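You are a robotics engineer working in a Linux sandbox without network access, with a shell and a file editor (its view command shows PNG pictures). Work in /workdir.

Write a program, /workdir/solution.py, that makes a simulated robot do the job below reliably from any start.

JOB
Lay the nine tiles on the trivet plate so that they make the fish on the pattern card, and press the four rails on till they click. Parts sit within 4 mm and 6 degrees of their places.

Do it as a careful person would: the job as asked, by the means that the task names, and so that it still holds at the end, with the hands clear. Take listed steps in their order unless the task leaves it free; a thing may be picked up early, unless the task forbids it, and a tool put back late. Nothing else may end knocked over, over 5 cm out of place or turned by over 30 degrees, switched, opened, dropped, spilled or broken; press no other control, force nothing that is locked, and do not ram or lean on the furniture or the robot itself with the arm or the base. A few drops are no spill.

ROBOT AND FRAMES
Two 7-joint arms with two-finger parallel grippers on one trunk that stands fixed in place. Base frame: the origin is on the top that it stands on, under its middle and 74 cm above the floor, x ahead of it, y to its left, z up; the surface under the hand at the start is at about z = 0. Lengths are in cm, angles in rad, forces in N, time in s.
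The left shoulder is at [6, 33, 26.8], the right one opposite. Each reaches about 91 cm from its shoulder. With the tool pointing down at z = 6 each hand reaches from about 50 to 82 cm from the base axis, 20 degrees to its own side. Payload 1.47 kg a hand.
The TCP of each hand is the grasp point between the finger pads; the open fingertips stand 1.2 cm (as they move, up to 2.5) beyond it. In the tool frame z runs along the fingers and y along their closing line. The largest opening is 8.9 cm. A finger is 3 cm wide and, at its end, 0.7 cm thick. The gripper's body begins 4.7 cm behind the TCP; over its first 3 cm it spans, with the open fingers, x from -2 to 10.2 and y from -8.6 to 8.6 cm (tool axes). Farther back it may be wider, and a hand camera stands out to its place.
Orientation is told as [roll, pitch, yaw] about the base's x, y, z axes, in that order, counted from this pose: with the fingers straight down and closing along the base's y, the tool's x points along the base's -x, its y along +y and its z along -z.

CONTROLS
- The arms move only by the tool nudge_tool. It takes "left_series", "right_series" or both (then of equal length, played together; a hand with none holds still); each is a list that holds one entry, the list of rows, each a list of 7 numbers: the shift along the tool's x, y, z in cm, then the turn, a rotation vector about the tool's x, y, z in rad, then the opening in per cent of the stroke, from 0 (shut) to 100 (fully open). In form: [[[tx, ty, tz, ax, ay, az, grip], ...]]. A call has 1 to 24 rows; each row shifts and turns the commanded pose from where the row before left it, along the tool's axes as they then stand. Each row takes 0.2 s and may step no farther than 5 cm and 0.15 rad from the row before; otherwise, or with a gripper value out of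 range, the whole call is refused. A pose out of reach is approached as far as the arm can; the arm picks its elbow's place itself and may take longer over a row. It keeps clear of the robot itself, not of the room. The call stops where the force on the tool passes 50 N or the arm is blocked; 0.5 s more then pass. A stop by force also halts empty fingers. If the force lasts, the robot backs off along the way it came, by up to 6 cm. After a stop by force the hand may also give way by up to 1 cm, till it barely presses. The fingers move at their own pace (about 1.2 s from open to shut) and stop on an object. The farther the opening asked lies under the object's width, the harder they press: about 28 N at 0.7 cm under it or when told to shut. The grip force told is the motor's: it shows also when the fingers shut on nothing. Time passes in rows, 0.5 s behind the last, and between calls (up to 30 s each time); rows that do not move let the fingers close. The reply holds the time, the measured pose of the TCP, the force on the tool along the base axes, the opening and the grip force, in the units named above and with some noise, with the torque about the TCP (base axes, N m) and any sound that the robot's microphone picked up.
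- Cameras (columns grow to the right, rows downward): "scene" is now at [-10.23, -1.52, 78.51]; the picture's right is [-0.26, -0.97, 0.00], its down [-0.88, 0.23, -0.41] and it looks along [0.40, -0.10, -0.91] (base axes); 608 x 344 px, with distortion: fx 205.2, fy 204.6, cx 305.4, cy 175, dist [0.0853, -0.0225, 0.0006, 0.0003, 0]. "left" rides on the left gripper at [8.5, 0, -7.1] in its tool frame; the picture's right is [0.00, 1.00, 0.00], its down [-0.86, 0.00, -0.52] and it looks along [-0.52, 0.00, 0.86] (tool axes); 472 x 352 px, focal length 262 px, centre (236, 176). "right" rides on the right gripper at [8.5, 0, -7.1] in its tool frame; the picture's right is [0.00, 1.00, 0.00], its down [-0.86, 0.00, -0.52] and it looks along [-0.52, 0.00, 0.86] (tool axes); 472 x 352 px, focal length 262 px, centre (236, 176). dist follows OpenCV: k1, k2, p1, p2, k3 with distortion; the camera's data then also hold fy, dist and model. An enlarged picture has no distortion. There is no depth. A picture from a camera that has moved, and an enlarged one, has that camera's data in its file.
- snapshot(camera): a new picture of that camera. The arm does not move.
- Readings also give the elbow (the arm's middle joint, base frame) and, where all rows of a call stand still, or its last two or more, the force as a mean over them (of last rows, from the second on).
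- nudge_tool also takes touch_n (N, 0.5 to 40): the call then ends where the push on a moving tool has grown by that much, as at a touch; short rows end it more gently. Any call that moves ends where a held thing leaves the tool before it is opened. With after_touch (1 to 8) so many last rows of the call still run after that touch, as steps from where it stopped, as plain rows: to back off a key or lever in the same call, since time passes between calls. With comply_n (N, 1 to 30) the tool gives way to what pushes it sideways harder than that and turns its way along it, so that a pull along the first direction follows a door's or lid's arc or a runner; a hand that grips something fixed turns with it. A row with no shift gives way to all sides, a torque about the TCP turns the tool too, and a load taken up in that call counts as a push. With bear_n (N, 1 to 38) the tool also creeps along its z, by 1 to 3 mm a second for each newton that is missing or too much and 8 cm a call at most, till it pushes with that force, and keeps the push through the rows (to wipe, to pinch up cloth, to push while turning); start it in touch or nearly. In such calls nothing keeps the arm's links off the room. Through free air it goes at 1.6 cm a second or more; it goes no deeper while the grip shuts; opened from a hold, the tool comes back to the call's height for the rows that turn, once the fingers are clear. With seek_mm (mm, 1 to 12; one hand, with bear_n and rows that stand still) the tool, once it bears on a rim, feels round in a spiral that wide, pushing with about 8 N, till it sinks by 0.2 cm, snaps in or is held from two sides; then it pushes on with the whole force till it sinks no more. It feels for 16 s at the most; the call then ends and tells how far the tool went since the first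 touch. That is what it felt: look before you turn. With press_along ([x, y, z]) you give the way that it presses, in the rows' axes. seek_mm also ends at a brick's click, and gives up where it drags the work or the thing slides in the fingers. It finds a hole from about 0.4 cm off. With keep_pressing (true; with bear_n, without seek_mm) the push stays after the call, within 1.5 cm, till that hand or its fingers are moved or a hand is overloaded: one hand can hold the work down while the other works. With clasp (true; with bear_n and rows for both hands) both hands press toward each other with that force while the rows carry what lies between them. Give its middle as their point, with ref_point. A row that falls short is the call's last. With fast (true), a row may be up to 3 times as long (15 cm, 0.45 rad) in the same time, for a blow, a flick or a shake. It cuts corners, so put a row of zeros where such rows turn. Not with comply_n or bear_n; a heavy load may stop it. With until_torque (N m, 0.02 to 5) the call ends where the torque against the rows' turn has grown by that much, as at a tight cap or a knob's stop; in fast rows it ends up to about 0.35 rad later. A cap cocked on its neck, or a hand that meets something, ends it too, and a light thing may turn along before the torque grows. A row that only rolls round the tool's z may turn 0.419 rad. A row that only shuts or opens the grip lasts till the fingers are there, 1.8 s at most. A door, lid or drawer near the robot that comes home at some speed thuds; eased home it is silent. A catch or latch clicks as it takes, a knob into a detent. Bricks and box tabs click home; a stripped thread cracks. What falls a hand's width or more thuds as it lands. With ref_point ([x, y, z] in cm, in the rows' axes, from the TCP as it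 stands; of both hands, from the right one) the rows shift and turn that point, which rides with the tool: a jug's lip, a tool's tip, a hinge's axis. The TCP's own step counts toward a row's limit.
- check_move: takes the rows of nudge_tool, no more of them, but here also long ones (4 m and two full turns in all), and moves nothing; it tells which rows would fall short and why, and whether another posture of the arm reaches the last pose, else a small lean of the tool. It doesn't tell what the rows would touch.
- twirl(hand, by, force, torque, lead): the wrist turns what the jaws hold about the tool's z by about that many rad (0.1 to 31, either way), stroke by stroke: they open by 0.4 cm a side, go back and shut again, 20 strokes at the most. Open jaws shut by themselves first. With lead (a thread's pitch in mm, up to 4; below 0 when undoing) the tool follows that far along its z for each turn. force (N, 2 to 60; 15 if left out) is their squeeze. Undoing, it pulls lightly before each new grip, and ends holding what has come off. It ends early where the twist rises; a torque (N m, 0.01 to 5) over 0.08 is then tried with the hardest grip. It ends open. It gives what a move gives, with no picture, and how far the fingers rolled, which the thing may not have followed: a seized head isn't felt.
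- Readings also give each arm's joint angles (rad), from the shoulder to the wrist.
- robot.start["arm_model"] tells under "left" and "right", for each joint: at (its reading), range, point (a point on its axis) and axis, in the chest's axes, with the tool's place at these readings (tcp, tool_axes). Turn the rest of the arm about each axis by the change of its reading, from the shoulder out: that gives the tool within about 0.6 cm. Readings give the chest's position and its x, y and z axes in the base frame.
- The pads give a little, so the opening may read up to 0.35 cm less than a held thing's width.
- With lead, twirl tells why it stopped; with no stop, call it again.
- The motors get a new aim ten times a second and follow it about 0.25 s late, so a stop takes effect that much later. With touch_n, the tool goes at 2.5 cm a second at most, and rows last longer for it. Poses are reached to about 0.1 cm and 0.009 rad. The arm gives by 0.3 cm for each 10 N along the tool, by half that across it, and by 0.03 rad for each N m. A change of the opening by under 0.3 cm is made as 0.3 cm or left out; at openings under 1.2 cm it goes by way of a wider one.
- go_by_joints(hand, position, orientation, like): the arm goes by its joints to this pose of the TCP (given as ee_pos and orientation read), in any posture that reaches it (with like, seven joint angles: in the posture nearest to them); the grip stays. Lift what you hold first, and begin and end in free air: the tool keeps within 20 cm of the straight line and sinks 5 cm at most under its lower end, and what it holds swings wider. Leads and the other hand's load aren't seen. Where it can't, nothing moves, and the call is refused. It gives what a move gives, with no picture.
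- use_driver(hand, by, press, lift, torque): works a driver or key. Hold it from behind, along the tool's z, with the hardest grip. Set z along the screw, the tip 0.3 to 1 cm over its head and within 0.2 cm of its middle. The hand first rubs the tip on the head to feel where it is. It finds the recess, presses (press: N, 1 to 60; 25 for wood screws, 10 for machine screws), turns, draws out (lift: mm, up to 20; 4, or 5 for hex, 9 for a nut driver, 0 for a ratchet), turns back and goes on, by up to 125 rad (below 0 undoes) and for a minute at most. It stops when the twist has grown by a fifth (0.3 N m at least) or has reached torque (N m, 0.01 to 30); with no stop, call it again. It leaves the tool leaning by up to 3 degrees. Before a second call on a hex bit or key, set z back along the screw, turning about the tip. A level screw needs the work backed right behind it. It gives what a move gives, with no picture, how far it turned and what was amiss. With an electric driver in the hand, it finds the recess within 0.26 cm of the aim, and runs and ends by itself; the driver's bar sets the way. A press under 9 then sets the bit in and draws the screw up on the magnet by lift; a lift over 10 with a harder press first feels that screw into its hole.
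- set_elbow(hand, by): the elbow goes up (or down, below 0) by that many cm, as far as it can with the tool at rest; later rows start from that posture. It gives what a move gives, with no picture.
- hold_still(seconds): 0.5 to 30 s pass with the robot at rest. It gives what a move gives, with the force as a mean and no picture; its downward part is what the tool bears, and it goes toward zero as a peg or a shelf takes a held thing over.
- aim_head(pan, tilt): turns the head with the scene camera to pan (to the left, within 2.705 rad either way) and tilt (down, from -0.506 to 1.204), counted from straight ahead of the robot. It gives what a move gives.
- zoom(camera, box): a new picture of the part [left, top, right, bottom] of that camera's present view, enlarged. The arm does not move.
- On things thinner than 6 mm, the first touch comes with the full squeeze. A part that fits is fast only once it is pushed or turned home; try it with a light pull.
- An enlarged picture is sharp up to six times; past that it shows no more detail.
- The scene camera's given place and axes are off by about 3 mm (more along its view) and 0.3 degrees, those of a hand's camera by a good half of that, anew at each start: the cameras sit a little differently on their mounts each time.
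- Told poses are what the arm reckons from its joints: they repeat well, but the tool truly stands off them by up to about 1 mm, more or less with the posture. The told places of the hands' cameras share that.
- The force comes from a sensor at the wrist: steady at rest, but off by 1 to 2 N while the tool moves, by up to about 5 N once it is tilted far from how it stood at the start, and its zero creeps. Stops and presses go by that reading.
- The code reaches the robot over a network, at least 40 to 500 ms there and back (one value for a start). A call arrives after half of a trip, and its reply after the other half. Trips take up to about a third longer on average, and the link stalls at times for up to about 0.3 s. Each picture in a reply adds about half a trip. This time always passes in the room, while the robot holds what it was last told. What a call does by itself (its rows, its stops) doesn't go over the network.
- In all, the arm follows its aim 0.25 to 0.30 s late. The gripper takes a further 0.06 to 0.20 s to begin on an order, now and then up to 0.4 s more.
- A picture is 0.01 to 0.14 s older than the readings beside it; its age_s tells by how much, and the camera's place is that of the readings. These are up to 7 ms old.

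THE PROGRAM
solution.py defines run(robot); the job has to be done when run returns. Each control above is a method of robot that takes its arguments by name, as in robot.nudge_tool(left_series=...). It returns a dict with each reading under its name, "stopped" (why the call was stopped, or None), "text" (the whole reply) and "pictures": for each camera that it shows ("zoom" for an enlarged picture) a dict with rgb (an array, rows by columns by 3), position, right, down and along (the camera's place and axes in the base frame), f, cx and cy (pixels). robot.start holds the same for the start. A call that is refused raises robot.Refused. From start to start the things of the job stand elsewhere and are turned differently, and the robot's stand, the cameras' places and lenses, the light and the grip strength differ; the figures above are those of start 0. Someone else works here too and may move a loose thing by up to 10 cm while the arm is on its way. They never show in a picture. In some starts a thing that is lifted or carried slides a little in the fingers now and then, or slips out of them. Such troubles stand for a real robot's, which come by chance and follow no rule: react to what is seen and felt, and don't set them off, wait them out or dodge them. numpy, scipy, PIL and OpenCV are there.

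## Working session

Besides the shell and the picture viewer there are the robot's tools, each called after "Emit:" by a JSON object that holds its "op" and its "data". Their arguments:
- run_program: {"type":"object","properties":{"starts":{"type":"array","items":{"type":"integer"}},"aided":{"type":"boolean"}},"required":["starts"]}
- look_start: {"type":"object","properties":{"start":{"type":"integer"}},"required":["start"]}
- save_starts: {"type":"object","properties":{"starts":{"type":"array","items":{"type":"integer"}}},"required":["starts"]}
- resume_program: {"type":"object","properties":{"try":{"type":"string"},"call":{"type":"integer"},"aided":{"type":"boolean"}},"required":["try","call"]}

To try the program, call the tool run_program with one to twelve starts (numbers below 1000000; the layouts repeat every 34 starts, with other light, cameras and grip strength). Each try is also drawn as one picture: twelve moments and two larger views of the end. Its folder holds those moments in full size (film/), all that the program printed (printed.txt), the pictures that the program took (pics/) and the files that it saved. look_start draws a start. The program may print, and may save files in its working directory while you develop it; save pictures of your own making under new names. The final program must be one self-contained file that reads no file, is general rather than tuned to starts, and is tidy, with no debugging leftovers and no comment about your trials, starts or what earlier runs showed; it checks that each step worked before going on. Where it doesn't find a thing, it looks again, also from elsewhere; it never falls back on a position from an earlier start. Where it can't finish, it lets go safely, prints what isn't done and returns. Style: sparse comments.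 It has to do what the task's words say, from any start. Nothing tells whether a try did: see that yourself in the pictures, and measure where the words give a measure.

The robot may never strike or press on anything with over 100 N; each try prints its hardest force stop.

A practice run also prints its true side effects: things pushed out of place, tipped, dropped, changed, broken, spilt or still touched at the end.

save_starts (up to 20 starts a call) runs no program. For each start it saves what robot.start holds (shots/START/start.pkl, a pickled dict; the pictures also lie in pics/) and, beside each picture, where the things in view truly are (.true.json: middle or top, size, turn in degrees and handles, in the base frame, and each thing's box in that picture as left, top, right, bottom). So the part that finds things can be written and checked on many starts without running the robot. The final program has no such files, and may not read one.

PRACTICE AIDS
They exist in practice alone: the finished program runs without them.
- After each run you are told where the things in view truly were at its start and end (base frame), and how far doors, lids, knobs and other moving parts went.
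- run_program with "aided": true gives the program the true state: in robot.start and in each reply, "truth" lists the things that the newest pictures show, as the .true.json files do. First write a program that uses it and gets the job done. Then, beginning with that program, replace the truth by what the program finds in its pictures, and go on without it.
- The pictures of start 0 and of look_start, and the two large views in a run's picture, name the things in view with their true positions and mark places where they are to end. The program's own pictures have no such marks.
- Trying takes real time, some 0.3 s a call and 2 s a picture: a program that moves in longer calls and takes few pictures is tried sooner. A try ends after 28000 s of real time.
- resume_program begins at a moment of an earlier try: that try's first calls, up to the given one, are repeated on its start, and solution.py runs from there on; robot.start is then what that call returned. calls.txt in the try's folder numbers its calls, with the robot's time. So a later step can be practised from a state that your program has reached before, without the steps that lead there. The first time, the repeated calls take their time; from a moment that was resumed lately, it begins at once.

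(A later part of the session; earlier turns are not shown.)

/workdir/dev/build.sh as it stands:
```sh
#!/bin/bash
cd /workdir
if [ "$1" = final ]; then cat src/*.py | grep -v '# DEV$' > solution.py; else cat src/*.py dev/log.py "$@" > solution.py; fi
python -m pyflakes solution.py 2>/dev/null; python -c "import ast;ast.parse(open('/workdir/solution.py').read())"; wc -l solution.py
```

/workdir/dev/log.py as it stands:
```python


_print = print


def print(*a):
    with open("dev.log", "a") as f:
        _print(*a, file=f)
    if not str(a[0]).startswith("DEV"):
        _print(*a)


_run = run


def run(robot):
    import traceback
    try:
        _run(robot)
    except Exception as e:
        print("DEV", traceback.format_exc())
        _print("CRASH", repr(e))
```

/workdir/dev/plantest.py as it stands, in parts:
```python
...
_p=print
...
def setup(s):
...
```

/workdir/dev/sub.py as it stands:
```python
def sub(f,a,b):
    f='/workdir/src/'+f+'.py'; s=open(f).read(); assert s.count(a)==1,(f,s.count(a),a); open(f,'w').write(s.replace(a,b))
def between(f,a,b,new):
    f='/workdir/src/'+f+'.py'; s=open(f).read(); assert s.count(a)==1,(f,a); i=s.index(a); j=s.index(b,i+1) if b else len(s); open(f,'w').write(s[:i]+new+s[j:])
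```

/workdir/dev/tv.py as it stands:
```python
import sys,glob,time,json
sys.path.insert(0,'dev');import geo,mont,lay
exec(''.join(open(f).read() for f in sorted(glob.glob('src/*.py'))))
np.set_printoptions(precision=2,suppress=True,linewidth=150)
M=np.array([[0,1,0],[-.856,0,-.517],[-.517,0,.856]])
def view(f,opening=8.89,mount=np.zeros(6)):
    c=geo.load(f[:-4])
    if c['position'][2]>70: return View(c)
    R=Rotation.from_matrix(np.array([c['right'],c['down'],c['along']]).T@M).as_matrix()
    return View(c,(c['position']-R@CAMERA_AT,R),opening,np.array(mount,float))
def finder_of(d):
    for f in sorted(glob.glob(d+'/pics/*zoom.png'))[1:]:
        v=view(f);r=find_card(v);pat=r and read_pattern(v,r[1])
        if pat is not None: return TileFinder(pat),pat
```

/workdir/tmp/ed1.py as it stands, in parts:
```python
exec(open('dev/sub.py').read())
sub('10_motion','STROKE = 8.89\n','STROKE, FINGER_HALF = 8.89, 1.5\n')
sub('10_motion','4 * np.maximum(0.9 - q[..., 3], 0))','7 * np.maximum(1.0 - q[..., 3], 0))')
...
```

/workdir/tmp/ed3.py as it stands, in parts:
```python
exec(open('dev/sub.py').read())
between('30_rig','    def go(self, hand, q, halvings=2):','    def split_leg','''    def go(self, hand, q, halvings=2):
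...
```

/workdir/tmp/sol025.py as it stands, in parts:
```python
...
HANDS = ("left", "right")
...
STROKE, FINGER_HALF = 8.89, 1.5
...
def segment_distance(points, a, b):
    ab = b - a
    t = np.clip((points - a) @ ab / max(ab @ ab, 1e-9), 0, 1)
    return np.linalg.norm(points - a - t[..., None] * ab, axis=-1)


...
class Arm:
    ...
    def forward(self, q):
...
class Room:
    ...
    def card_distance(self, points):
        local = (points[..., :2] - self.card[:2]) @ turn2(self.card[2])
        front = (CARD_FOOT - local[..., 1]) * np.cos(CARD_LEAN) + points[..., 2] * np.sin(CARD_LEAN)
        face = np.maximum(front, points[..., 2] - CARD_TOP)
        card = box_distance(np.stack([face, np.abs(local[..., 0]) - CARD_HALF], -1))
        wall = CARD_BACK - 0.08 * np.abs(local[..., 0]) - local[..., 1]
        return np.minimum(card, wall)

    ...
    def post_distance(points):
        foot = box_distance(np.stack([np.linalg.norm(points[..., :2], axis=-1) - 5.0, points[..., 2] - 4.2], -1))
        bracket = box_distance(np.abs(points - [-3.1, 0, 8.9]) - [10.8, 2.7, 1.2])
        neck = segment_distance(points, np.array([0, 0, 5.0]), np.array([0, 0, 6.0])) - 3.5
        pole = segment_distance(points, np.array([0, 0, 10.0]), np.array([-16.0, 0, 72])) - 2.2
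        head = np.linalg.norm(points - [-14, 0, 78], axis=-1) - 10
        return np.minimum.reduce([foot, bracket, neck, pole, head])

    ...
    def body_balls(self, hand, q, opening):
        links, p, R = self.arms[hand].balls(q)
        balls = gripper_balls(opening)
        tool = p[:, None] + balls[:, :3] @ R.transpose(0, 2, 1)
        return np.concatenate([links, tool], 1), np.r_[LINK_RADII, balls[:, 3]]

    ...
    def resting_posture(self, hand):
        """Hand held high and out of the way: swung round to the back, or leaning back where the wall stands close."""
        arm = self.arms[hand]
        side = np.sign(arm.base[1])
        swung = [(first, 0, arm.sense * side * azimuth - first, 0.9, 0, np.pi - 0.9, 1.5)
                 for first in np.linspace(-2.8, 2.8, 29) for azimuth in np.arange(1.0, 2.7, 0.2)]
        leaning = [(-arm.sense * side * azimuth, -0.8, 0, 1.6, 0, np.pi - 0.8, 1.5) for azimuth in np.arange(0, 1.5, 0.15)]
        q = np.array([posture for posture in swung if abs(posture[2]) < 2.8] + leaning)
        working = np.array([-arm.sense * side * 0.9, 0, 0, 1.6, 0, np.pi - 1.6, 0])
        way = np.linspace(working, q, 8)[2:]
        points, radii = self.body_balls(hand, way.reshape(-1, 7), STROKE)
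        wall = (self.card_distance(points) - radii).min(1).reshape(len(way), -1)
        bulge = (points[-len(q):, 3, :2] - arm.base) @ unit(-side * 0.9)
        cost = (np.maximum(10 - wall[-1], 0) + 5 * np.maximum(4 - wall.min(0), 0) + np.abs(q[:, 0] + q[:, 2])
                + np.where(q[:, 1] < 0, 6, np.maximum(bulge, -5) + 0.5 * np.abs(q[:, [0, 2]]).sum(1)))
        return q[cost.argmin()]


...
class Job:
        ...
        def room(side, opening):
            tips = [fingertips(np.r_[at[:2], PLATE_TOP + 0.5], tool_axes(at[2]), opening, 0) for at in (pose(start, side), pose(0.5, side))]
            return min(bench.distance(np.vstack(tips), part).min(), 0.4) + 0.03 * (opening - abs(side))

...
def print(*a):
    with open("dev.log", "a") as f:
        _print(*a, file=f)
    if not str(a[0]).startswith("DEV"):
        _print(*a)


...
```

```bash
cd /workdir && grep -n "REFUSED\|SETBACK\|ASTRAY\|plan " runs/024_start48/dev.log | cut -c1-200 | head -50; grep -h REFUSED runs/023_start61/dev.log runs/024_start46/dev.log runs/025_start56/dev.log; cat dev/plantest.py; ls shots | tr '\n' ' '
```

```text
2:DEV plan tile 5 [41.6 58.8  1.2] ('left', 0.8, 7.4, 0) t 16.0
6:DEV SETBACK tile 5 is not in the fingers 45.2 
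9:DEV plan tile 5 [38.7 65.5  1.2] ('left', 0.8, 7.4, 0) t 51.3
17:DEV plan tile 2 [41.5 38.6  1.2] ('left', 0.3, 7.4, 0) t 81.8
25:DEV plan tile 4 [19.4  2.7  1.2] ('left', 0.4, 6.1, 0) t 109.9
33:DEV plan tile 6 [29.2 32.5  1.2] ('right', 0.3, 6.9, 0) t 135.2
42:DEV plan tile 8 [54.9 55.3  1.2] ('left', 1.0, 6.7, 0) t 182.7
50:DEV plan tile 1 [24.8 10.1  1.2] ('left', 1.1, 7.6, 0) t 217.3
58:DEV plan tile 3 [52.4 39.5  1.2] ('left', 1.1, 7.6, 0) t 243.1
66:DEV plan tile 7 [15.1 21.1  1.2] ('right', 1.9, 3.2, 0) t 271.9
67:DEV REFUSED right [ 0.94 -0.18  0.05  1.74  0.01  1.59  1.84] [ 1.4   0.43 -0.    1.89  0.    0.82  2.2 ] [15. 21.  9.]
68:DEV REFUSED right [1.15 0.13 0.04 1.81 0.   1.21 2.03] [ 1.4   0.43 -0.    1.89  0.    0.82  2.2 ] [15. 21.  9.]
69:DEV REFUSED right [ 1.21  0.28  0.1   1.85 -0.02  1.01  2.13] [ 1.4   0.43 -0.    1.89  0.    0.82  2.2 ] [15. 21.  9.]
70:DEV SETBACK go_by_joints refused: it found no way there; nothing moved 283.6 
71:DEV plan tile 7 [15.1 21.1  1.2] ('right', 5.0, 1.6, 0) t 283.6
72:DEV REFUSED right [ 1.21  0.28  0.1   1.85 -0.02  1.01  2.13] [ 1.4   0.43 -0.    1.89  0.    0.82  0.63] [15. 21.  9.]
73:DEV REFUSED right [ 1.21  0.28  0.1   1.85 -0.02  1.01  2.13] [ 1.31  0.36  0.05  1.87 -0.01  0.91  1.38] [18. 20. 13.]
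74:DEV REFUSED right [ 1.24  0.32  0.1   1.86 -0.03  0.96  1.76] [ 1.31  0.36  0.05  1.87 -0.01  0.91  1.38] [18. 20. 13.]
75:DEV SETBACK go_by_joints refused: it found no way there; nothing moved 285.4 
76:DEV plan tile 7 [15.1 21.1  1.2] ('right', 7.9, 3.2, 0) t 285.4
78:DEV REFUSED right [ 1.24  0.32  0.1   1.86 -0.03  0.96  1.76] [ 1.23  0.23  0.1   1.69 -0.02  1.22  1.76] [19. 20. 25.]
79:DEV REFUSED right [ 1.24  0.32  0.1   1.86 -0.03  0.96  1.76] [ 1.24  0.28  0.1   1.77 -0.02  1.09  1.76] [19. 20. 20.]
80:DEV REFUSED right [ 1.24  0.32  0.1   1.86 -0.03  0.96  1.76] [ 1.24  0.3   0.1   1.82 -0.03  1.03  1.76] [19. 20. 18.]
81:DEV SETBACK go_by_joints refused: it found no way there; nothing moved 285.4 
82:DEV plan tile 7 [15.1 21.1  1.2] ('right', 8.6, 1.6, 0) t 285.4
85:DEV REFUSED right [ 1.24  0.32  0.1   1.86 -0.03  0.96  1.76] [ 1.4   0.42 -0.    1.89  0.    0.84  1.41] [15. 21. 10.]
86:DEV REFUSED right [ 1.24  0.32  0.1   1.86 -0.03  0.96  1.76] [ 1.32  0.37  0.05  1.88 -0.01  0.9   1.59] [17. 20. 12.]
87:DEV REFUSED right [ 1.24  0.32  0.1   1.86 -0.03  0.96  1.76] [ 1.28  0.34  0.07  1.87 -0.02  0.93  1.68] [18. 20. 14.]
88:DEV SETBACK go_by_joints refused: it found no way there; nothing moved 291.1 
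89:DEV plan tile 7 [15.1 21.1  1.2] ('right', 8.6, 1.6, 0) t 291.1
92:DEV REFUSED right [ 1.24  0.32  0.1   1.86 -0.03  0.96  1.76] [ 1.94  0.49 -0.6   1.88  0.35  0.88  2.74] [15. 21. 10.]
93:DEV REFUSED right [ 1.24  0.32  0.1   1.86 -0.03  0.96  1.76] [ 1.59  0.41 -0.25  1.87  0.16  0.92  2.25] [17. 20. 11.]
94:DEV REFUSED right [ 1.24  0.32  0.1   1.86 -0.03  0.96  1.76] [ 1.41  0.36 -0.08  1.87  0.07  0.94  2.01] [18. 20. 13.]
95:DEV SETBACK go_by_joints refused: it found no way there; nothing moved 291.1 
96:DEV plan tile 7 [15.1 21.1  1.2] ('right', 8.6, 1.6, 0) t 291.1
99:DEV REFUSED right [ 1.24  0.32  0.1   1.86 -0.03  0.96  1.76] [ 1.4   0.42 -0.    1.89  0.    0.84 -1.74] [15. 21. 10.]
100:DEV REFUSED right [ 1.24  0.32  0.1   1.86 -0.03  0.96  1.76] [ 1.32  0.37  0.05  1.88 -0.01  0.9   0.01] [17. 20. 12.]
101:DEV REFUSED right [ 1.24  0.32  0.1   1.86 -0.03  0.96  1.76] [ 1.28  0.34  0.07  1.87 -0.02  0.93  0.89] [18. 20. 14.]
102:DEV SETBACK go_by_joints refused: it found no way there; nothing moved 291.1 
103:DEV plan tile 7 [15.1 21.1  1.2] ('right', 8.6, 1.6, 0) t 291.1
106:DEV REFUSED right [ 1.24  0.32  0.1   1.86 -0.03  0.96  1.76] [ 1.4   0.42 -0.    1.89  0.    0.84 -2.52] [15. 21. 10.]
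107:DEV REFUSED right [ 1.24  0.32  0.1   1.86 -0.03  0.96  1.76] [ 1.32  0.37  0.05  1.88 -0.01  0.9  -0.38] [17. 20. 12.]
108:DEV REFUSED right [ 1.24  0.32  0.1   1.86 -0.03  0.96  1.76] [ 1.28  0.34  0.07  1.87 -0.02  0.93  0.69] [18. 20. 14.]
109:DEV SETBACK go_by_joints refused: it found no way there; nothing moved 291.1 
110:DEV plan tile 7 [15.1 21.1  1.2] ('right', 10.9, 3.2, 0) t 291.1
113:DEV plan tile 7 [15.9 19.9  1.2] ('right', 6.7, 2.6, 0) t 316.5
115:DEV REFUSED right [ 1.28  0.01 -0.2   2.07  0.    1.05  1.06] [ 1.86  0.33 -0.44  2.17 -0.04  0.48  0.72] [16. 20.  9.]
116:DEV REFUSED right [ 1.51  0.17 -0.25  2.11 -0.04  0.77  0.91] [ 1.86  0.33 -0.44  2.17 -0.04  0.48  0.72] [16. 20.  9.]
117:DEV REFUSED right [ 1.67  0.25 -0.33  2.14 -0.05  0.62  0.82] [ 1.86  0.33 -0.44  2.17 -0.04  0.48  0.72] [16. 20.  9.]
118:DEV SETBACK go_by_joints refused: it found no way there; nothing moved 324.5 
DEV REFUSED right [ 0.54 -0.67  0.04  2.79  0.02  1.02  2.48] [ 0.41 -0.9  -0.77  3.01 -0.65  1.49  0.11] [ 15. -40.   9.]
DEV REFUSED right [ 0.49 -0.78 -0.38  2.9  -0.32  1.26  1.3 ] [ 0.41 -0.9  -0.77  3.01 -0.65  1.49  0.11] [ 15. -40.   9.]
DEV REFUSED right [ 0.44 -0.84 -0.56  2.96 -0.47  1.37  0.7 ] [ 0.41 -0.9  -0.77  3.01 -0.65  1.49  0.11] [ 15. -40.   9.]
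DEV REFUSED left [ 1.   -0.15 -1.23  1.73  0.03  1.58 -0.11] [ 1.6   0.   -2.6   0.9   0.    2.24  1.5 ] [25. 62. 59.]
DEV REFUSED left [-0.97 -0.56  0.47  1.8   0.26  1.85  2.64] [ 1.6   0.   -2.6   0.9   0.    2.24  1.5 ] [25. 62. 59.] 2
import os
os.environ['OMP_NUM_THREADS']=os.environ['OPENBLAS_NUM_THREADS']='1'
exec(open('dev/tv.py').read())
import pickle,multiprocessing as mp
_p=print
def print(*a): pass
class Fake:
    Refused=KeyError
    def __init__(s,st): s.start=st
def setup(s):
    st=pickle.load(open(f'shots/{s}/start.pkl','rb'))
    job=Job(Fake(st));b=job.bench;th=lay.things(s)
    b.room.place_card(lay.pose([t for t in th if t['name']=='pattern card'][0]))
    pl=lay.pose([t for t in th if 'plate' in t['name']][0]);b.plate=pl;b.plate_known=True
    b.table += list(placed(b.room.card, np.array([(k * CARD_HALF, CARD_FOOT, 0) for k in (-1, 1)]))[:, :2])
    i=0
    for t in th:
        if 'tile' in t['name'] or 'rail' in t['name']:
            p=lay.pose(t)
            if 'tile' in t['name']: b.enter(Part(np.r_[p[:2],1.2],turn3(p[2]),tile=i));i+=1
            else: b.enter(Part(np.r_[p[:2],1.2],turn3(p[2]),rail=int('long' in t['name'])))
    return job
def one(s):
    job=setup(s);b=job.bench;o=f'{s} n={len(b.parts)}';t0=time.time()
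    seq=[(b.tile(i),None) for i in TILE_ORDER if b.tile(i)]+[(None,x) for x in SEATS]
    for part,x in seq:
        if part is None:
            goal=compose(b.plate,x[1])[:2];spare=[r for r in b.loose() if r.rail==x[0]]
            if not spare: continue
            part=min(spare,key=lambda r:np.linalg.norm(r.centre[:2]-goal));seats=[x[1],x[1]+[0,0,np.pi]]
        else: seats=[cell_of(part)]
        goals=[compose(b.plate,k) for k in seats]
        for k in range(3):
            plan=job.choose_plan(part,goals)
            if plan is None or plan.margin<0.7:
                way=job.way_out(part);dr=way is not None and b.planner.drag(part,way)
                o+=f' | DRAG {part.name}{part.centre[:2].round()} {way} {dr and (round(float(dr.margin),1),dr.grip.axes[:,2])}'
                if dr: part.centre=part.centre+np.r_[way,0];continue
            if plan is None: o+=f' | NONE {part.name}{part.centre[:2].round()}';break
            direct=any(g is plan.goal for g in goals)
            if not direct or plan.margin<1.5 or plan.cost>6: o+=f" | {'D' if direct else 'S'} {part.name.replace('tile ','T').replace('a ','')}{part.centre[:2].round().astype(int)} m{plan.margin:.1f} c{plan.cost:.0f}"
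            if direct: break
            part.lay(plan.goal,1.2)
        part.lay(goals[0],LAID_TOP);part.seat=seats[0]
    return o+f' ({time.time()-t0:.0f}s)'
if __name__=='__main__':
    with mp.Pool(os.cpu_count()) as p:
        for o in p.imap(one,list(map(int,sys.argv[1:])) or range(34)): _p(o,flush=True)
0 1 10 11 12 13 14 15 16 17 18 19 2 20 21 22 23 24 25 26 27 28 29 3 30 31 32 33 4 5 6 7 8 9 
```

```bash
cd /workdir && cat > tmp/t40.py <<'EOF'
exec(open('dev/plantest.py').read().split("def one")[0])
import re
for s,f in ((25,'runs/025_start59/dev.log'),(14,'runs/024_start48/dev.log')):
    job=setup(s);room=job.rig.room;arm=room.arms['right']
    _p('rest',room.rest)
    L=[l for l in open(f) if 'REFUSED right' in l]
    seen=set()
    for l in L:
        a,b=[np.array(x.split(),float) for x in re.findall(r'\[([^\]]*)\]',l)[:2]]
        for tag,q in (('at ',a),('ref',b)):
            if (tag,*q) in seen: continue
            seen.add((tag,*q))
            pts,rad=room.body_balls('right',q[None],6.1)
            c,sz=room.body_balls('left',room.rest['left'][None],STROKE)
            d=np.linalg.norm(pts[0][:,None]-c[0],axis=-1)-sz-rad[:,None]
            i,j=np.unravel_index(d.argmin(),d.shape)
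            post=room.post_distance(pts[0])-rad
            col=segment_distance(pts[0],np.array([6,33,0.]),np.array([6,33,20.]))-4.8-rad
            p,R,P,A=arm.forward(q)
            _p(tag,q,p[0].round(0),'arm %.1f (%d,%d) col %.1f post %.1f(%d)'%(d.min(),i,j,col.min(),post.min(),post.argmin()),'wrist-shoulder %.1f'%np.linalg.norm(P[0,5]-[6,33,26.8]), 'wrist',P[0,5].round(0))
EOF
python tmp/t40.py | cut -c1-190
```

```text
rest {'left': array([ 1.6 ,  0.  , -2.6 ,  0.9 ,  0.  ,  2.24,  1.5 ]), 'right': array([ 1.6 ,  0.  , -2.6 ,  0.9 ,  0.  ,  2.24,  1.5 ])}
at  [ 1.01 -0.24  0.25  2.43  0.07  0.95 -0.71] [17.  3. 18.] arm 14.8 (18,1) col 16.0 post 8.1(29) wrist-shoulder 40.8 wrist [15. -4. 43.]
ref [ 1.06  0.43  0.62  2.01 -0.34  0.81 -0.3 ] [ 2. 19.  8.] arm 4.0 (18,0) col 3.9 post 4.3(15) wrist-shoulder 22.3 wrist [ 5. 12. 33.]
at  [ 1.08  0.1   0.39  2.21 -0.13  0.89 -0.51] [12. 12. 13.] arm 5.3 (18,0) col 5.6 post 5.9(15) wrist-shoulder 30.3 wrist [10.  5. 38.]
ref [ 1.07  0.26  0.5   2.11 -0.24  0.85 -0.4 ] [ 8. 15. 11.] arm 2.5 (18,0) col 2.8 post 4.7(15) wrist-shoulder 25.9 wrist [ 8.  9. 36.]
ref [ 1.05  0.42  0.62  2.01 -0.34  0.81 -1.87] [ 3. 19.  9.] arm 4.2 (23,1) col 4.6 post 4.5(15) wrist-shoulder 22.4 wrist [ 5. 12. 34.]
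ref [ 1.07  0.26  0.5   2.11 -0.23  0.85 -1.19] [ 8. 15. 11.] arm 5.3 (36,0) col 5.2 post 4.7(15) wrist-shoulder 25.9 wrist [ 8.  9. 36.]
at  [ 1.08  0.18  0.44  2.16 -0.18  0.87 -0.85] [10. 14. 12.] arm 6.4 (18,0) col 6.8 post 5.2(15) wrist-shoulder 28.0 wrist [ 9.  7. 37.]
at  [ 1.11 -0.24  0.1   2.44  0.03  0.94  0.15] [19.  3. 18.] arm 21.5 (27,1) col 22.1 post 9.8(29) wrist-shoulder 42.0 wrist [16. -4. 43.]
ref [ 1.31  0.37  0.34  2.02 -0.17  0.78  2.73] [ 3. 19.  9.] arm 4.2 (23,1) col 4.6 post 3.7(14) wrist-shoulder 22.6 wrist [ 4. 11. 33.]
at  [ 1.13  0.07  0.3   2.22 -0.08  0.86  1.44] [13. 12. 14.] arm 9.2 (27,0) col 9.6 post 7.1(15) wrist-shoulder 31.3 wrist [12.  5. 39.]
ref [ 1.22  0.22  0.32  2.12 -0.13  0.82  2.09] [ 8. 16. 12.] arm 6.1 (27,0) col 6.3 post 5.3(15) wrist-shoulder 26.5 wrist [ 8.  8. 36.]
ref [ 0.8   0.52  0.91  1.99 -0.53  0.89 -1.15] [ 3. 19.  9.] arm 2.8 (36,0) col 1.9 post 5.0(15) wrist-shoulder 22.3 wrist [ 6. 12. 34.]
ref [ 0.97  0.29  0.61  2.11 -0.31  0.88  0.15] [ 8. 15. 10.] arm 1.2 (18,0) col 1.4 post 4.6(15) wrist-shoulder 25.7 wrist [ 8.  9. 35.]
at  [ 1.03  0.18  0.47  2.16 -0.2   0.87  0.8 ] [11. 14. 12.] arm 8.4 (27,0) col 8.6 post 5.9(15) wrist-shoulder 28.2 wrist [10.  7. 37.]
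at  [ 0.64  0.16  0.34  2.   -0.06  1.    0.92] [34.  8. 18.] arm 24.8 (15,6) col 27.4 post 19.8(2) wrist-shoulder 42.8 wrist [31.  2. 43.]
ref [ 0.61  0.44  0.98  2.2  -0.31  0.49  2.55] [ 3. 20. 10.] arm 4.5 (27,0) col 4.0 post 4.0(15) wrist-shoulder 26.5 wrist [ 9.  7. 32.]
at  [ 0.65  0.3   0.64  2.1  -0.17  0.75  1.73] [20. 16. 11.] arm 12.5 (20,0) col 12.9 post 12.8(36) wrist-shoulder 31.0 wrist [20.  7. 35.]
at  [ 0.67  0.36  0.77  2.15 -0.21  0.62  2.12] [12. 18. 10.] arm 7.0 (20,0) col 7.4 post 9.2(36) wrist-shoulder 27.6 wrist [14.  7. 33.]
ref [ 0.66  0.56  0.87  1.99  0.17  0.84 -1.8 ] [ 3. 19. 10.] arm 2.2 (36,0) col 1.2 post 9.4(27) wrist-shoulder 23.5 wrist [14. 12. 32.]
ref [ 0.66  0.46  0.82  2.07 -0.02  0.73  0.16] [ 8. 19.  9.] arm 2.1 (18,0) col 2.0 post 11.0(15) wrist-shoulder 25.6 wrist [14. 10. 33.]
ref [ 0.67  0.41  0.8   2.11 -0.11  0.67  1.14] [ 9. 19. 10.] arm 3.1 (27,0) col 2.8 post 9.8(15) wrist-shoulder 26.4 wrist [14.  9. 33.]
at  [ 1.45 -0.45  0.07  2.4   0.03  1.2  -1.09] [ 7.  1. 25.] arm 19.5 (18,3) col 22.6 post 3.5(18) wrist-shoulder 45.6 wrist [ 7. -6. 50.]
ref [ 0.8   0.52  0.91  1.99 -0.53  0.89 -2.72] [ 3. 19.  9.] arm 3.3 (21,0) col 3.7 post 5.0(15) wrist-shoulder 22.3 wrist [ 6. 12. 34.]
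at  [ 1.17  0.03  0.44  2.19 -0.25  1.04 -1.91] [ 8. 10. 17.] arm 10.1 (36,0) col 10.5 post 1.1(15) wrist-shoulder 31.6 wrist [ 5.  5. 42.]
at  [ 0.96  0.28  0.7   2.09 -0.4   0.98 -2.31] [ 6. 14. 12.] arm 7.1 (25,5) col 7.9 post 2.6(15) wrist-shoulder 26.0 wrist [ 5.  9. 37.]
ref [ 0.61  0.44  0.98  2.2  -0.31  0.49 -0.59] [ 3. 20. 10.] arm 2.9 (18,2) col 4.1 post 4.0(15) wrist-shoulder 26.5 wrist [ 9.  7. 32.]
at  [ 0.78  0.37  0.85  2.14 -0.36  0.74 -1.44] [ 4. 17. 10.] arm 4.5 (36,0) col 4.1 post 3.3(15) wrist-shoulder 25.6 wrist [ 7.  8. 34.]
at  [ 0.69  0.41  0.92  2.18 -0.33  0.61 -1.02] [ 3. 18.  9.] arm 3.9 (36,0) col 3.3 post 3.4(15) wrist-shoulder 26.1 wrist [ 8.  8. 32.]
ref [ 0.8   0.52  0.91  1.99 -0.53  0.89 -1.93] [ 3. 19.  9.] arm 4.1 (21,0) col 4.5 post 5.0(15) wrist-shoulder 22.3 wrist [ 6. 12. 34.]
ref [ 0.75  0.46  0.92  2.08 -0.43  0.75 -1.47] [ 2. 19. 10.] arm 3.9 (36,0) col 3.5 post 3.9(15) wrist-shoulder 24.1 wrist [ 7. 10. 34.]
at  [ 0.71  0.44  0.93  2.13 -0.38  0.68 -1.25] [ 2. 18. 10.] arm 3.4 (36,0) col 2.9 post 3.7(15) wrist-shoulder 25.0 wrist [ 7.  9. 33.]
at  [ 1.02  0.14  0.69  2.05 -0.11  0.98 -1.58] [ 0. 16. 18.] arm 4.5 (36,2) col 7.3 post 1.4(15) wrist-shoulder 29.9 wrist [ 2.  8. 43.]
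ref [ 1.04  0.41  0.63  2.   -0.32  0.83  1.86] [ 3. 19. 10.] arm 2.5 (27,0) col 1.6 post 4.8(15) wrist-shoulder 22.6 wrist [ 5. 12. 34.]
at  [ 1.05  0.27  0.64  2.03 -0.21  0.91  0.13] [ 2. 17. 14.] arm 0.6 (18,2) col 1.3 post 3.3(15) wrist-shoulder 26.0 wrist [ 4. 10. 39.]
ref [ 1.05  0.34  0.63  2.01 -0.27  0.87  1.  ] [ 3. 18. 12.] arm 0.7 (18,0) col 1.1 post 4.2(15) wrist-shoulder 24.1 wrist [ 4. 11. 37.]
at  [ 1.02 -0.12 -1.24  1.72  0.04  1.58  1.02] [ 49. -42.  35.] arm 50.9 (2,1) col 52.4 post 21.5(2) wrist-shoulder 92.7 wrist [ 43. -45.  60.]
ref [ 1.6   0.   -2.6   0.9   0.    2.24  1.5 ] [ 25. -62.  59.] arm 54.5 (1,1) col 55.8 post 25.5(2) wrist-shoulder 106.5 wrist [ 21. -56.  83.]
rest {'left': array([ 1.6 ,  0.  , -2.6 ,  0.9 ,  0.  ,  2.24,  1.5 ]), 'right': array([ 0.3 , -0.8 ,  0.  ,  1.6 ,  0.  ,  2.34,  1.5 ])}
at  [ 0.94 -0.18  0.05  1.74  0.01  1.59  1.84] [28.  2. 40.] arm 26.9 (21,7) col 36.5 post 20.5(14) wrist-shoulder 56.3 wrist [24. -4. 65.]
ref [ 1.4   0.43 -0.    1.89  0.    0.82  2.2 ] [15. 21.  9.] arm 3.8 (21,0) col 4.2 post 11.8(14) wrist-shoulder 22.0 wrist [14. 14. 34.]
at  [1.15 0.13 0.04 1.81 0.   1.21 2.03] [25. 14. 25.] arm 15.8 (15,7) col 19.9 post 19.9(14) wrist-shoulder 38.2 wrist [22.  8. 50.]
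at  [ 1.21  0.28  0.1   1.85 -0.02  1.01  2.13] [20. 19. 17.] arm 9.2 (20,1) col 10.3 post 16.1(14) wrist-shoulder 29.1 wrist [19. 12. 42.]
ref [ 1.4   0.43 -0.    1.89  0.    0.82  0.63] [15. 21.  9.] arm 3.3 (27,0) col 2.2 post 11.8(14) wrist-shoulder 22.0 wrist [14. 14. 34.]
ref [ 1.31  0.36  0.05  1.87 -0.01  0.91  1.38] [18. 20. 13.] arm 6.6 (27,0) col 7.0 post 13.9(14) wrist-shoulder 24.9 wrist [16. 13. 38.]
at  [ 1.24  0.32  0.1   1.86 -0.03  0.96  1.76] [19. 20. 15.] arm 8.0 (21,1) col 8.5 post 15.0(14) wrist-shoulder 26.9 wrist [17. 12. 40.]
ref [ 1.23  0.23  0.1   1.69 -0.02  1.22  1.76] [19. 20. 25.] arm 8.8 (17,7) col 12.3 post 16.7(14) wrist-shoulder 33.2 wrist [18. 12. 50.]
ref [ 1.24  0.28  0.1   1.77 -0.02  1.09  1.76] [19. 20. 20.] arm 7.9 (20,1) col 10.3 post 15.8(14) wrist-shoulder 29.4 wrist [17. 13. 45.]
ref [ 1.24  0.3   0.1   1.82 -0.03  1.03  1.76] [19. 20. 17.] arm 8.0 (20,1) col 9.3 post 15.4(14) wrist-shoulder 28.0 wrist [17. 13. 42.]
ref [ 1.4   0.42 -0.    1.89  0.    0.84  1.41] [15. 21.  9.] arm 5.3 (30,0) col 4.7 post 11.8(14) wrist-shoulder 22.2 wrist [14. 14. 34.]
ref [ 1.32  0.37  0.05  1.88 -0.01  0.9   1.59] [17. 20. 12.] arm 6.6 (20,0) col 7.0 post 13.4(14) wrist-shoulder 24.4 wrist [16. 13. 37.]
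ref [ 1.28  0.34  0.07  1.87 -0.02  0.93  1.68] [18. 20. 14.] arm 7.4 (20,0) col 7.8 post 14.3(14) wrist-shoulder 25.9 wrist [17. 13. 38.]
ref [ 1.94  0.49 -0.6   1.88  0.35  0.88  2.74] [15. 21. 10.] arm 4.9 (21,0) col 5.3 post 8.2(12) wrist-shoulder 21.3 wrist [12. 14. 34.]
ref [ 1.59  0.41 -0.25  1.87  0.16  0.92  2.25] [17. 20. 11.] arm 5.5 (20,0) col 5.9 post 12.6(14) wrist-shoulder 23.2 wrist [15. 14. 36.]
ref [ 1.41  0.36 -0.08  1.87  0.07  0.94  2.01] [18. 20. 13.] arm 6.9 (20,0) col 7.2 post 14.1(14) wrist-shoulder 25.3 wrist [17. 13. 38.]
ref [ 1.4   0.42 -0.    1.89  0.    0.84 -1.74] [15. 21.  9.] arm 4.8 (18,0) col 4.7 post 11.8(14) wrist-shoulder 22.2 wrist [14. 14. 34.]
ref [ 1.32  0.37  0.05  1.88 -0.01  0.9   0.01] [17. 20. 12.] arm 5.8 (27,0) col 6.0 post 13.4(14) wrist-shoulder 24.4 wrist [16. 13. 37.]
ref [ 1.28  0.34  0.07  1.87 -0.02  0.93  0.89] [18. 20. 14.] arm 4.9 (27,0) col 5.3 post 14.3(14) wrist-shoulder 25.9 wrist [17. 13. 38.]
ref [ 1.4   0.42 -0.    1.89  0.    0.84 -2.52] [15. 21.  9.] arm 3.3 (36,0) col 2.5 post 11.5(18) wrist-shoulder 22.2 wrist [14. 14. 34.]
ref [ 1.32  0.37  0.05  1.88 -0.01  0.9  -0.38] [17. 20. 12.] arm 2.4 (18,0) col 2.8 post 13.4(14) wrist-shoulder 24.4 wrist [16. 13. 37.]
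ref [ 1.28  0.34  0.07  1.87 -0.02  0.93  0.69] [18. 20. 14.] arm 4.5 (27,0) col 4.9 post 14.3(14) wrist-shoulder 25.9 wrist [17. 13. 38.]
at  [ 1.28  0.01 -0.2   2.07  0.    1.05  1.06] [28.  9. 22.] arm 21.9 (15,6) col 23.1 post 20.9(14) wrist-shoulder 41.2 wrist [24.  2. 46.]
ref [ 1.86  0.33 -0.44  2.17 -0.04  0.48  0.72] [16. 19.  9.] arm 5.4 (27,0) col 4.3 post 6.0(14) wrist-shoulder 26.0 wrist [11.  8. 31.]
at  [ 1.51  0.17 -0.25  2.11 -0.04  0.77  0.91] [22. 15. 15.] arm 11.3 (27,0) col 11.7 post 13.9(14) wrist-shoulder 31.5 wrist [18.  6. 39.]
at  [ 1.67  0.25 -0.33  2.14 -0.05  0.62  0.82] [19. 18. 11.] arm 7.1 (27,0) col 7.3 post 10.0(15) wrist-shoulder 28.1 wrist [14.  7. 35.]
```

```bash
cd /workdir && cat > solution.py <<'EOF'
def run(robot):
    for h in ("left","right"):
        print(h, robot.start[h+"_joint angles"], robot.start[h+"_ee_pos"])
    import numpy as np
    print(robot.start.keys())
EOF
grep -n "12[0-9]\.[0-9] s\|11[0-9]\.[0-9] s" runs/025_start59/calls.txt | head
```

```text
60:60 112.1 s nudge_tool
61:61 113.4 s nudge_tool
62:62 114.9 s nudge_tool
63:63 116.2 s nudge_tool
64:64 118.0 s nudge_tool
65:65 119.4 s go_by_joints
66:66 119.8 s snapshot
67:67 121.7 s nudge_tool
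68:68 124.3 s go_by_joints
69:69 126.1 s go_by_joints
```

Emit:
{"op": "resume_program", "data": {"try": "025_start59", "call": 69}}

```text
start 59: the program ran to its end; ended at 126 s after 0 calls; force stops 0; side effects: none; picture: runs/026_start59/film.png
truly, at the start (base frame, cm): trivet plate middle [33.9, -12.8, 1.0], turned -89.0 degrees; sgraffito tile middle [0.3, -22.0, 0.6], turned 175.0 degrees; sgraffito tile middle [2.9, 19.1, 0.6], turned 34.0 degrees; sgraffito tile middle [20.5, 6.0, 0.6], turned -178.0 degrees; sgraffito tile middle [29.6, 3.3, 0.6], turned -156.0 degrees; sgraffito tile middle [29.1, -36.1, 0.6], turned -135.0 degrees; sgraffito tile middle [26.8, -27.4, 0.6], turned -85.0 degrees; sgraffito tile middle [49.7, 19.5, 0.6], turned 40.0 degrees; sgraffito tile middle [27.2, 21.2, 0.6], turned -134.0 degrees; long rail middle [38.1, 8.7, 0.6], turned -91.0 degrees; short rail middle [42.5, 9.0, 0.6], turned 0.0 degrees; long rail middle [36.7, -40.8, 0.6], turned -90.0 degrees; short rail middle [51.6, -44.2, 0.6], turned 53.0 degrees; pattern card middle [58.1, -11.3, 13.3], turned -91.0 degrees
truly, at the end (base frame, cm): trivet plate middle [33.9, -12.8, 1.0], turned -89.0 degrees; sgraffito tile middle [0.3, -22.0, 0.6], turned 175.0 degrees; sgraffito tile middle [2.9, 19.1, 0.6], turned 34.0 degrees; sgraffito tile middle [20.5, 6.0, 0.6], turned -178.0 degrees; sgraffito tile middle [32.0, -12.8, 1.5], turned -90.0 degrees; sgraffito tile middle [29.1, -36.1, 0.6], turned -135.0 degrees; sgraffito tile middle [26.8, -27.4, 0.6], turned -85.0 degrees; sgraffito tile middle [49.7, 19.5, 0.6], turned 40.0 degrees; sgraffito tile middle [27.2, 21.2, 0.6], turned -134.0 degrees; long rail middle [38.1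, 8.7, 0.6], turned -91.0 degrees; short rail middle [42.5, 9.0, 0.6], turned 0.0 degrees; long rail middle [36.7, -40.8, 0.6], turned -90.0 degrees
left [-0.351, 0.002, -0.653, 0.897, 0.003, 2.243, 1.497] [24.85, 62.34, 58.77]
right [1.077, 0.094, 0.387, 2.218, -0.129, 0.88, -0.508] [12.16, 11.62, 13.41]
dict_keys(['stopped', 'text', 't', 'left_ee_pos', 'left_orientation', 'left_contact_force', 'left_torque', 'left_opening', 'left_gripper_force', 'left_joint angles', 'left_elbow', 'right_ee_pos', 'right_orientation', 'right_contact_force', 'right_torque', 'right_opening', 'right_gripper_force', 'right_joint angles', 'right_elbow', 'chest position', 'chest axes', 'head pan, tilt', 'pictures', 'arm_model'])
```

```bash
cd /workdir && python - <<'EOF'
exec(open('dev/sub.py').read())
sub('10_motion','''swung = [(first, 0, arm.sense * side * azimuth - first, 0.9, 0, np.pi - 0.9, 1.5)''','''swung = [(first, -0.25, arm.sense * side * azimuth - first, 0.75, 0, np.pi - 0.95, 1.5)''')
sub('10_motion','np.where(q[:, 1] < 0, 6,','np.where(q[:, 2] == 0, 6,') if 0 else 0
sub('10_motion','np.where(q[:, 1] < 0, 6,','np.where(q[:, 1] < -0.5, 6,')
EOF
cp tmp/sol025.py tmp/old.py; dev/build.sh; cat dev/tv.py | head -20
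cat > tmp/t41.py <<'EOF'
exec(open('dev/plantest.py').read().split("def one")[0])
for s in range(34):
    job=setup(s);room=job.rig.room;o=f'{s}'
    for h in HANDS:
        q=room.rest[h];arm=room.arms[h]
        p,R,P,A=arm.forward(q)
        pts,rad=room.body_balls(h,q[None],STROKE)
        o+=f" | {q[:4].round(2)} {p[0].round(0)} tilt {np.degrees(np.arccos(-R[0,2,2])):.0f} bulge {(pts[0,3,:2]-arm.base).round(0)} wall {(room.card_distance(pts[0])-rad).min():.0f}"
    _p(o)
EOF
python tmp/t41.py
```

```text
2077 solution.py
import sys,glob,time,json
sys.path.insert(0,'dev');import geo,mont,lay
exec(''.join(open(f).read() for f in sorted(glob.glob('src/*.py'))))
np.set_printoptions(precision=2,suppress=True,linewidth=150)
M=np.array([[0,1,0],[-.856,0,-.517],[-.517,0,.856]])
def view(f,opening=8.89,mount=np.zeros(6)):
    c=geo.load(f[:-4])
    if c['position'][2]>70: return View(c)
    R=Rotation.from_matrix(np.array([c['right'],c['down'],c['along']]).T@M).as_matrix()
    return View(c,(c['position']-R@CAMERA_AT,R),opening,np.array(mount,float))
def finder_of(d):
    for f in sorted(glob.glob(d+'/pics/*zoom.png'))[1:]:
        v=view(f);r=find_card(v);pat=r and read_pattern(v,r[1])
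        if pat is not None: return TileFinder(pat),pat
0 | [ 0.6 -0.8  0.   1.6] [14. 28. 56.] tilt 0 bulge [-8. -4.] wall 10 | [ 1.4  -0.25 -2.4   0.75] [ 24. -71.  56.] tilt 10 bulge [-8. -0.] wall 52
1 | [ 1.4  -0.25 -2.4   0.75] [24. 71. 56.] tilt 10 bulge [-8.  0.] wall 51 | [ 0.6 -0.8  0.   1.6] [ 14. -28.  56.] tilt 0 bulge [-8.  4.] wall 7
2 | [ 1.4  -0.25 -2.4   0.75] [24. 71. 56.] tilt 10 bulge [-8.  0.] wall 43 | [ 1.4  -0.25 -2.4   0.75] [ 24. -71.  56.] tilt 10 bulge [-8. -0.] wall 38
3 | [ 1.4  -0.25 -2.4   0.75] [24. 71. 56.] tilt 10 bulge [-8.  0.] wall 38 | [ 1.4  -0.25 -2.4   0.75] [ 24. -71.  56.] tilt 10 bulge [-8. -0.] wall 34
4 | [ 1.4  -0.25 -2.4   0.75] [24. 71. 56.] tilt 10 bulge [-8.  0.] wall 35 | [ 1.4  -0.25 -2.4   0.75] [ 24. -71.  56.] tilt 10 bulge [-8. -0.] wall 38
5 | [ 1.4  -0.25 -2.4   0.75] [24. 71. 56.] tilt 10 bulge [-8.  0.] wall 41 | [ 1.4  -0.25 -2.4   0.75] [ 24. -71.  56.] tilt 10 bulge [-8. -0.] wall 39
6 | [ 0.6 -0.8  0.   1.6] [14. 28. 56.] tilt 0 bulge [-8. -4.] wall 9 | [ 1.4  -0.25 -2.4   0.75] [ 24. -71.  56.] tilt 10 bulge [-8. -0.] wall 52
7 | [ 1.4  -0.25 -2.4   0.75] [24. 71. 56.] tilt 10 bulge [-8.  0.] wall 32 | [ 1.4  -0.25 -2.4   0.75] [ 24. -71.  56.] tilt 10 bulge [-8. -0.] wall 37
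8 | [ 0.15 -0.8   0.    1.6 ] [15. 32. 56.] tilt 0 bulge [-5. -7.] wall 10 | [ 1.4  -0.25 -2.4   0.75] [ 24. -71.  56.] tilt 10 bulge [-8. -0.] wall 52
9 | [ 0.6 -0.8  0.   1.6] [14. 28. 56.] tilt 0 bulge [-8. -4.] wall 6 | [ 1.4  -0.25 -2.4   0.75] [ 24. -71.  56.] tilt 10 bulge [-8. -0.] wall 49
10 | [ 1.4  -0.25 -2.4   0.75] [24. 71. 56.] tilt 10 bulge [-8.  0.] wall 29 | [ 1.4  -0.25 -2.4   0.75] [ 24. -71.  56.] tilt 10 bulge [-8. -0.] wall 47
11 | [ 1.4  -0.25 -2.4   0.75] [24. 71. 56.] tilt 10 bulge [-8.  0.] wall 36 | [ 1.4  -0.25 -2.4   0.75] [ 24. -71.  56.] tilt 10 bulge [-8. -0.] wall 38
12 | [ 1.4  -0.25 -2.4   0.75] [24. 71. 56.] tilt 10 bulge [-8.  0.] wall 47 | [ 0.6 -0.8  0.   1.6] [ 14. -28.  56.] tilt 0 bulge [-8.  4.] wall 4
13 | [ 1.4  -0.25 -2.4   0.75] [24. 71. 56.] tilt 10 bulge [-8.  0.] wall 42 | [ 1.4  -0.25 -2.4   0.75] [ 24. -71.  56.] tilt 10 bulge [-8. -0.] wall 41
14 | [ 1.4  -0.25 -2.4   0.75] [24. 71. 56.] tilt 10 bulge [-8.  0.] wall 51 | [ 0.3 -0.8  0.   1.6] [ 15. -30.  56.] tilt 0 bulge [-6.  6.] wall 10
15 | [ 1.4  -0.25 -2.4   0.75] [24. 71. 56.] tilt 10 bulge [-8.  0.] wall 38 | [ 1.4  -0.25 -2.4   0.75] [ 24. -71.  56.] tilt 10 bulge [-8. -0.] wall 42
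16 | [ 1.4  -0.25 -2.4   0.75] [24. 71. 56.] tilt 10 bulge [-8.  0.] wall 41 | [ 1.4  -0.25 -2.4   0.75] [ 24. -71.  56.] tilt 10 bulge [-8. -0.] wall 41
17 | [ 0.3 -0.8  0.   1.6] [15. 30. 56.] tilt 0 bulge [-6. -6.] wall 10 | [ 1.4  -0.25 -2.4   0.75] [ 24. -71.  56.] tilt 10 bulge [-8. -0.] wall 53
18 | [ 1.4  -0.25 -2.4   0.75] [24. 71. 56.] tilt 10 bulge [-8.  0.] wall 51 | [ 0.6 -0.8  0.   1.6] [ 14. -28.  56.] tilt 0 bulge [-8.  4.] wall 10
19 | [ 1.4  -0.25 -2.4   0.75] [24. 71. 56.] tilt 10 bulge [-8.  0.] wall 39 | [ 1.4  -0.25 -2.4   0.75] [ 24. -71.  56.] tilt 10 bulge [-8. -0.] wall 42
20 | [ 0.6 -0.8  0.   1.6] [14. 28. 56.] tilt 0 bulge [-8. -4.] wall 10 | [ 1.4  -0.25 -2.4   0.75] [ 24. -71.  56.] tilt 10 bulge [-8. -0.] wall 52
21 | [ 1.4  -0.25 -2.4   0.75] [24. 71. 56.] tilt 10 bulge [-8.  0.] wall 37 | [ 1.4  -0.25 -2.4   0.75] [ 24. -71.  56.] tilt 10 bulge [-8. -0.] wall 43
22 | [ 1.4  -0.25 -2.4   0.75] [24. 71. 56.] tilt 10 bulge [-8.  0.] wall 51 | [ 0.6 -0.8  0.   1.6] [ 14. -28.  56.] tilt 0 bulge [-8.  4.] wall 10
23 | [ 1.4  -0.25 -2.4   0.75] [24. 71. 56.] tilt 10 bulge [-8.  0.] wall 40 | [ 1.4  -0.25 -2.4   0.75] [ 24. -71.  56.] tilt 10 bulge [-8. -0.] wall 41
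24 | [ 1.4  -0.25 -2.4   0.75] [24. 71. 56.] tilt 10 bulge [-8.  0.] wall 39 | [ 1.4  -0.25 -2.4   0.75] [ 24. -71.  56.] tilt 10 bulge [-8. -0.] wall 41
25 | [ 1.4  -0.25 -2.4   0.75] [24. 71. 56.] tilt 10 bulge [-8.  0.] wall 34 | [ 1.4  -0.25 -2.4   0.75] [ 24. -71.  56.] tilt 10 bulge [-8. -0.] wall 33
26 | [ 1.4  -0.25 -2.4   0.75] [24. 71. 56.] tilt 10 bulge [-8.  0.] wall 42 | [ 1.4  -0.25 -2.4   0.75] [ 24. -71.  56.] tilt 10 bulge [-8. -0.] wall 42
27 | [ 1.4  -0.25 -2.4   0.75] [24. 71. 56.] tilt 10 bulge [-8.  0.] wall 31 | [ 1.4  -0.25 -2.4   0.75] [ 24. -71.  56.] tilt 10 bulge [-8. -0.] wall 39
28 | [ 1.4  -0.25 -2.4   0.75] [24. 71. 56.] tilt 10 bulge [-8.  0.] wall 36 | [ 1.4  -0.25 -2.4   0.75] [ 24. -71.  56.] tilt 10 bulge [-8. -0.] wall 30
29 | [ 1.4  -0.25 -2.4   0.75] [24. 71. 56.] tilt 10 bulge [-8.  0.] wall 34 | [ 1.4  -0.25 -2.4   0.75] [ 24. -71.  56.] tilt 10 bulge [-8. -0.] wall 41
30 | [ 1.4  -0.25 -2.4   0.75] [24. 71. 56.] tilt 10 bulge [-8.  0.] wall 44 | [ 1.4  -0.25 -2.4   0.75] [ 24. -71.  56.] tilt 10 bulge [-8. -0.] wall 38
31 | [ 1.4  -0.25 -2.4   0.75] [24. 71. 56.] tilt 10 bulge [-8.  0.] wall 40 | [ 1.4  -0.25 -2.4   0.75] [ 24. -71.  56.] tilt 10 bulge [-8. -0.] wall 41
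32 | [ 1.4  -0.25 -2.4   0.75] [24. 71. 56.] tilt 10 bulge [-8.  0.] wall 28 | [ 1.4  -0.25 -2.4   0.75] [ 24. -71.  56.] tilt 10 bulge [-8. -0.] wall 46
33 | [ 0.6 -0.8  0.   1.6] [14. 28. 56.] tilt 0 bulge [-8. -4.] wall 10 | [ 1.4  -0.25 -2.4   0.75] [ 24. -71.  56.] tilt 10 bulge [-8. -0.] wall 52
```

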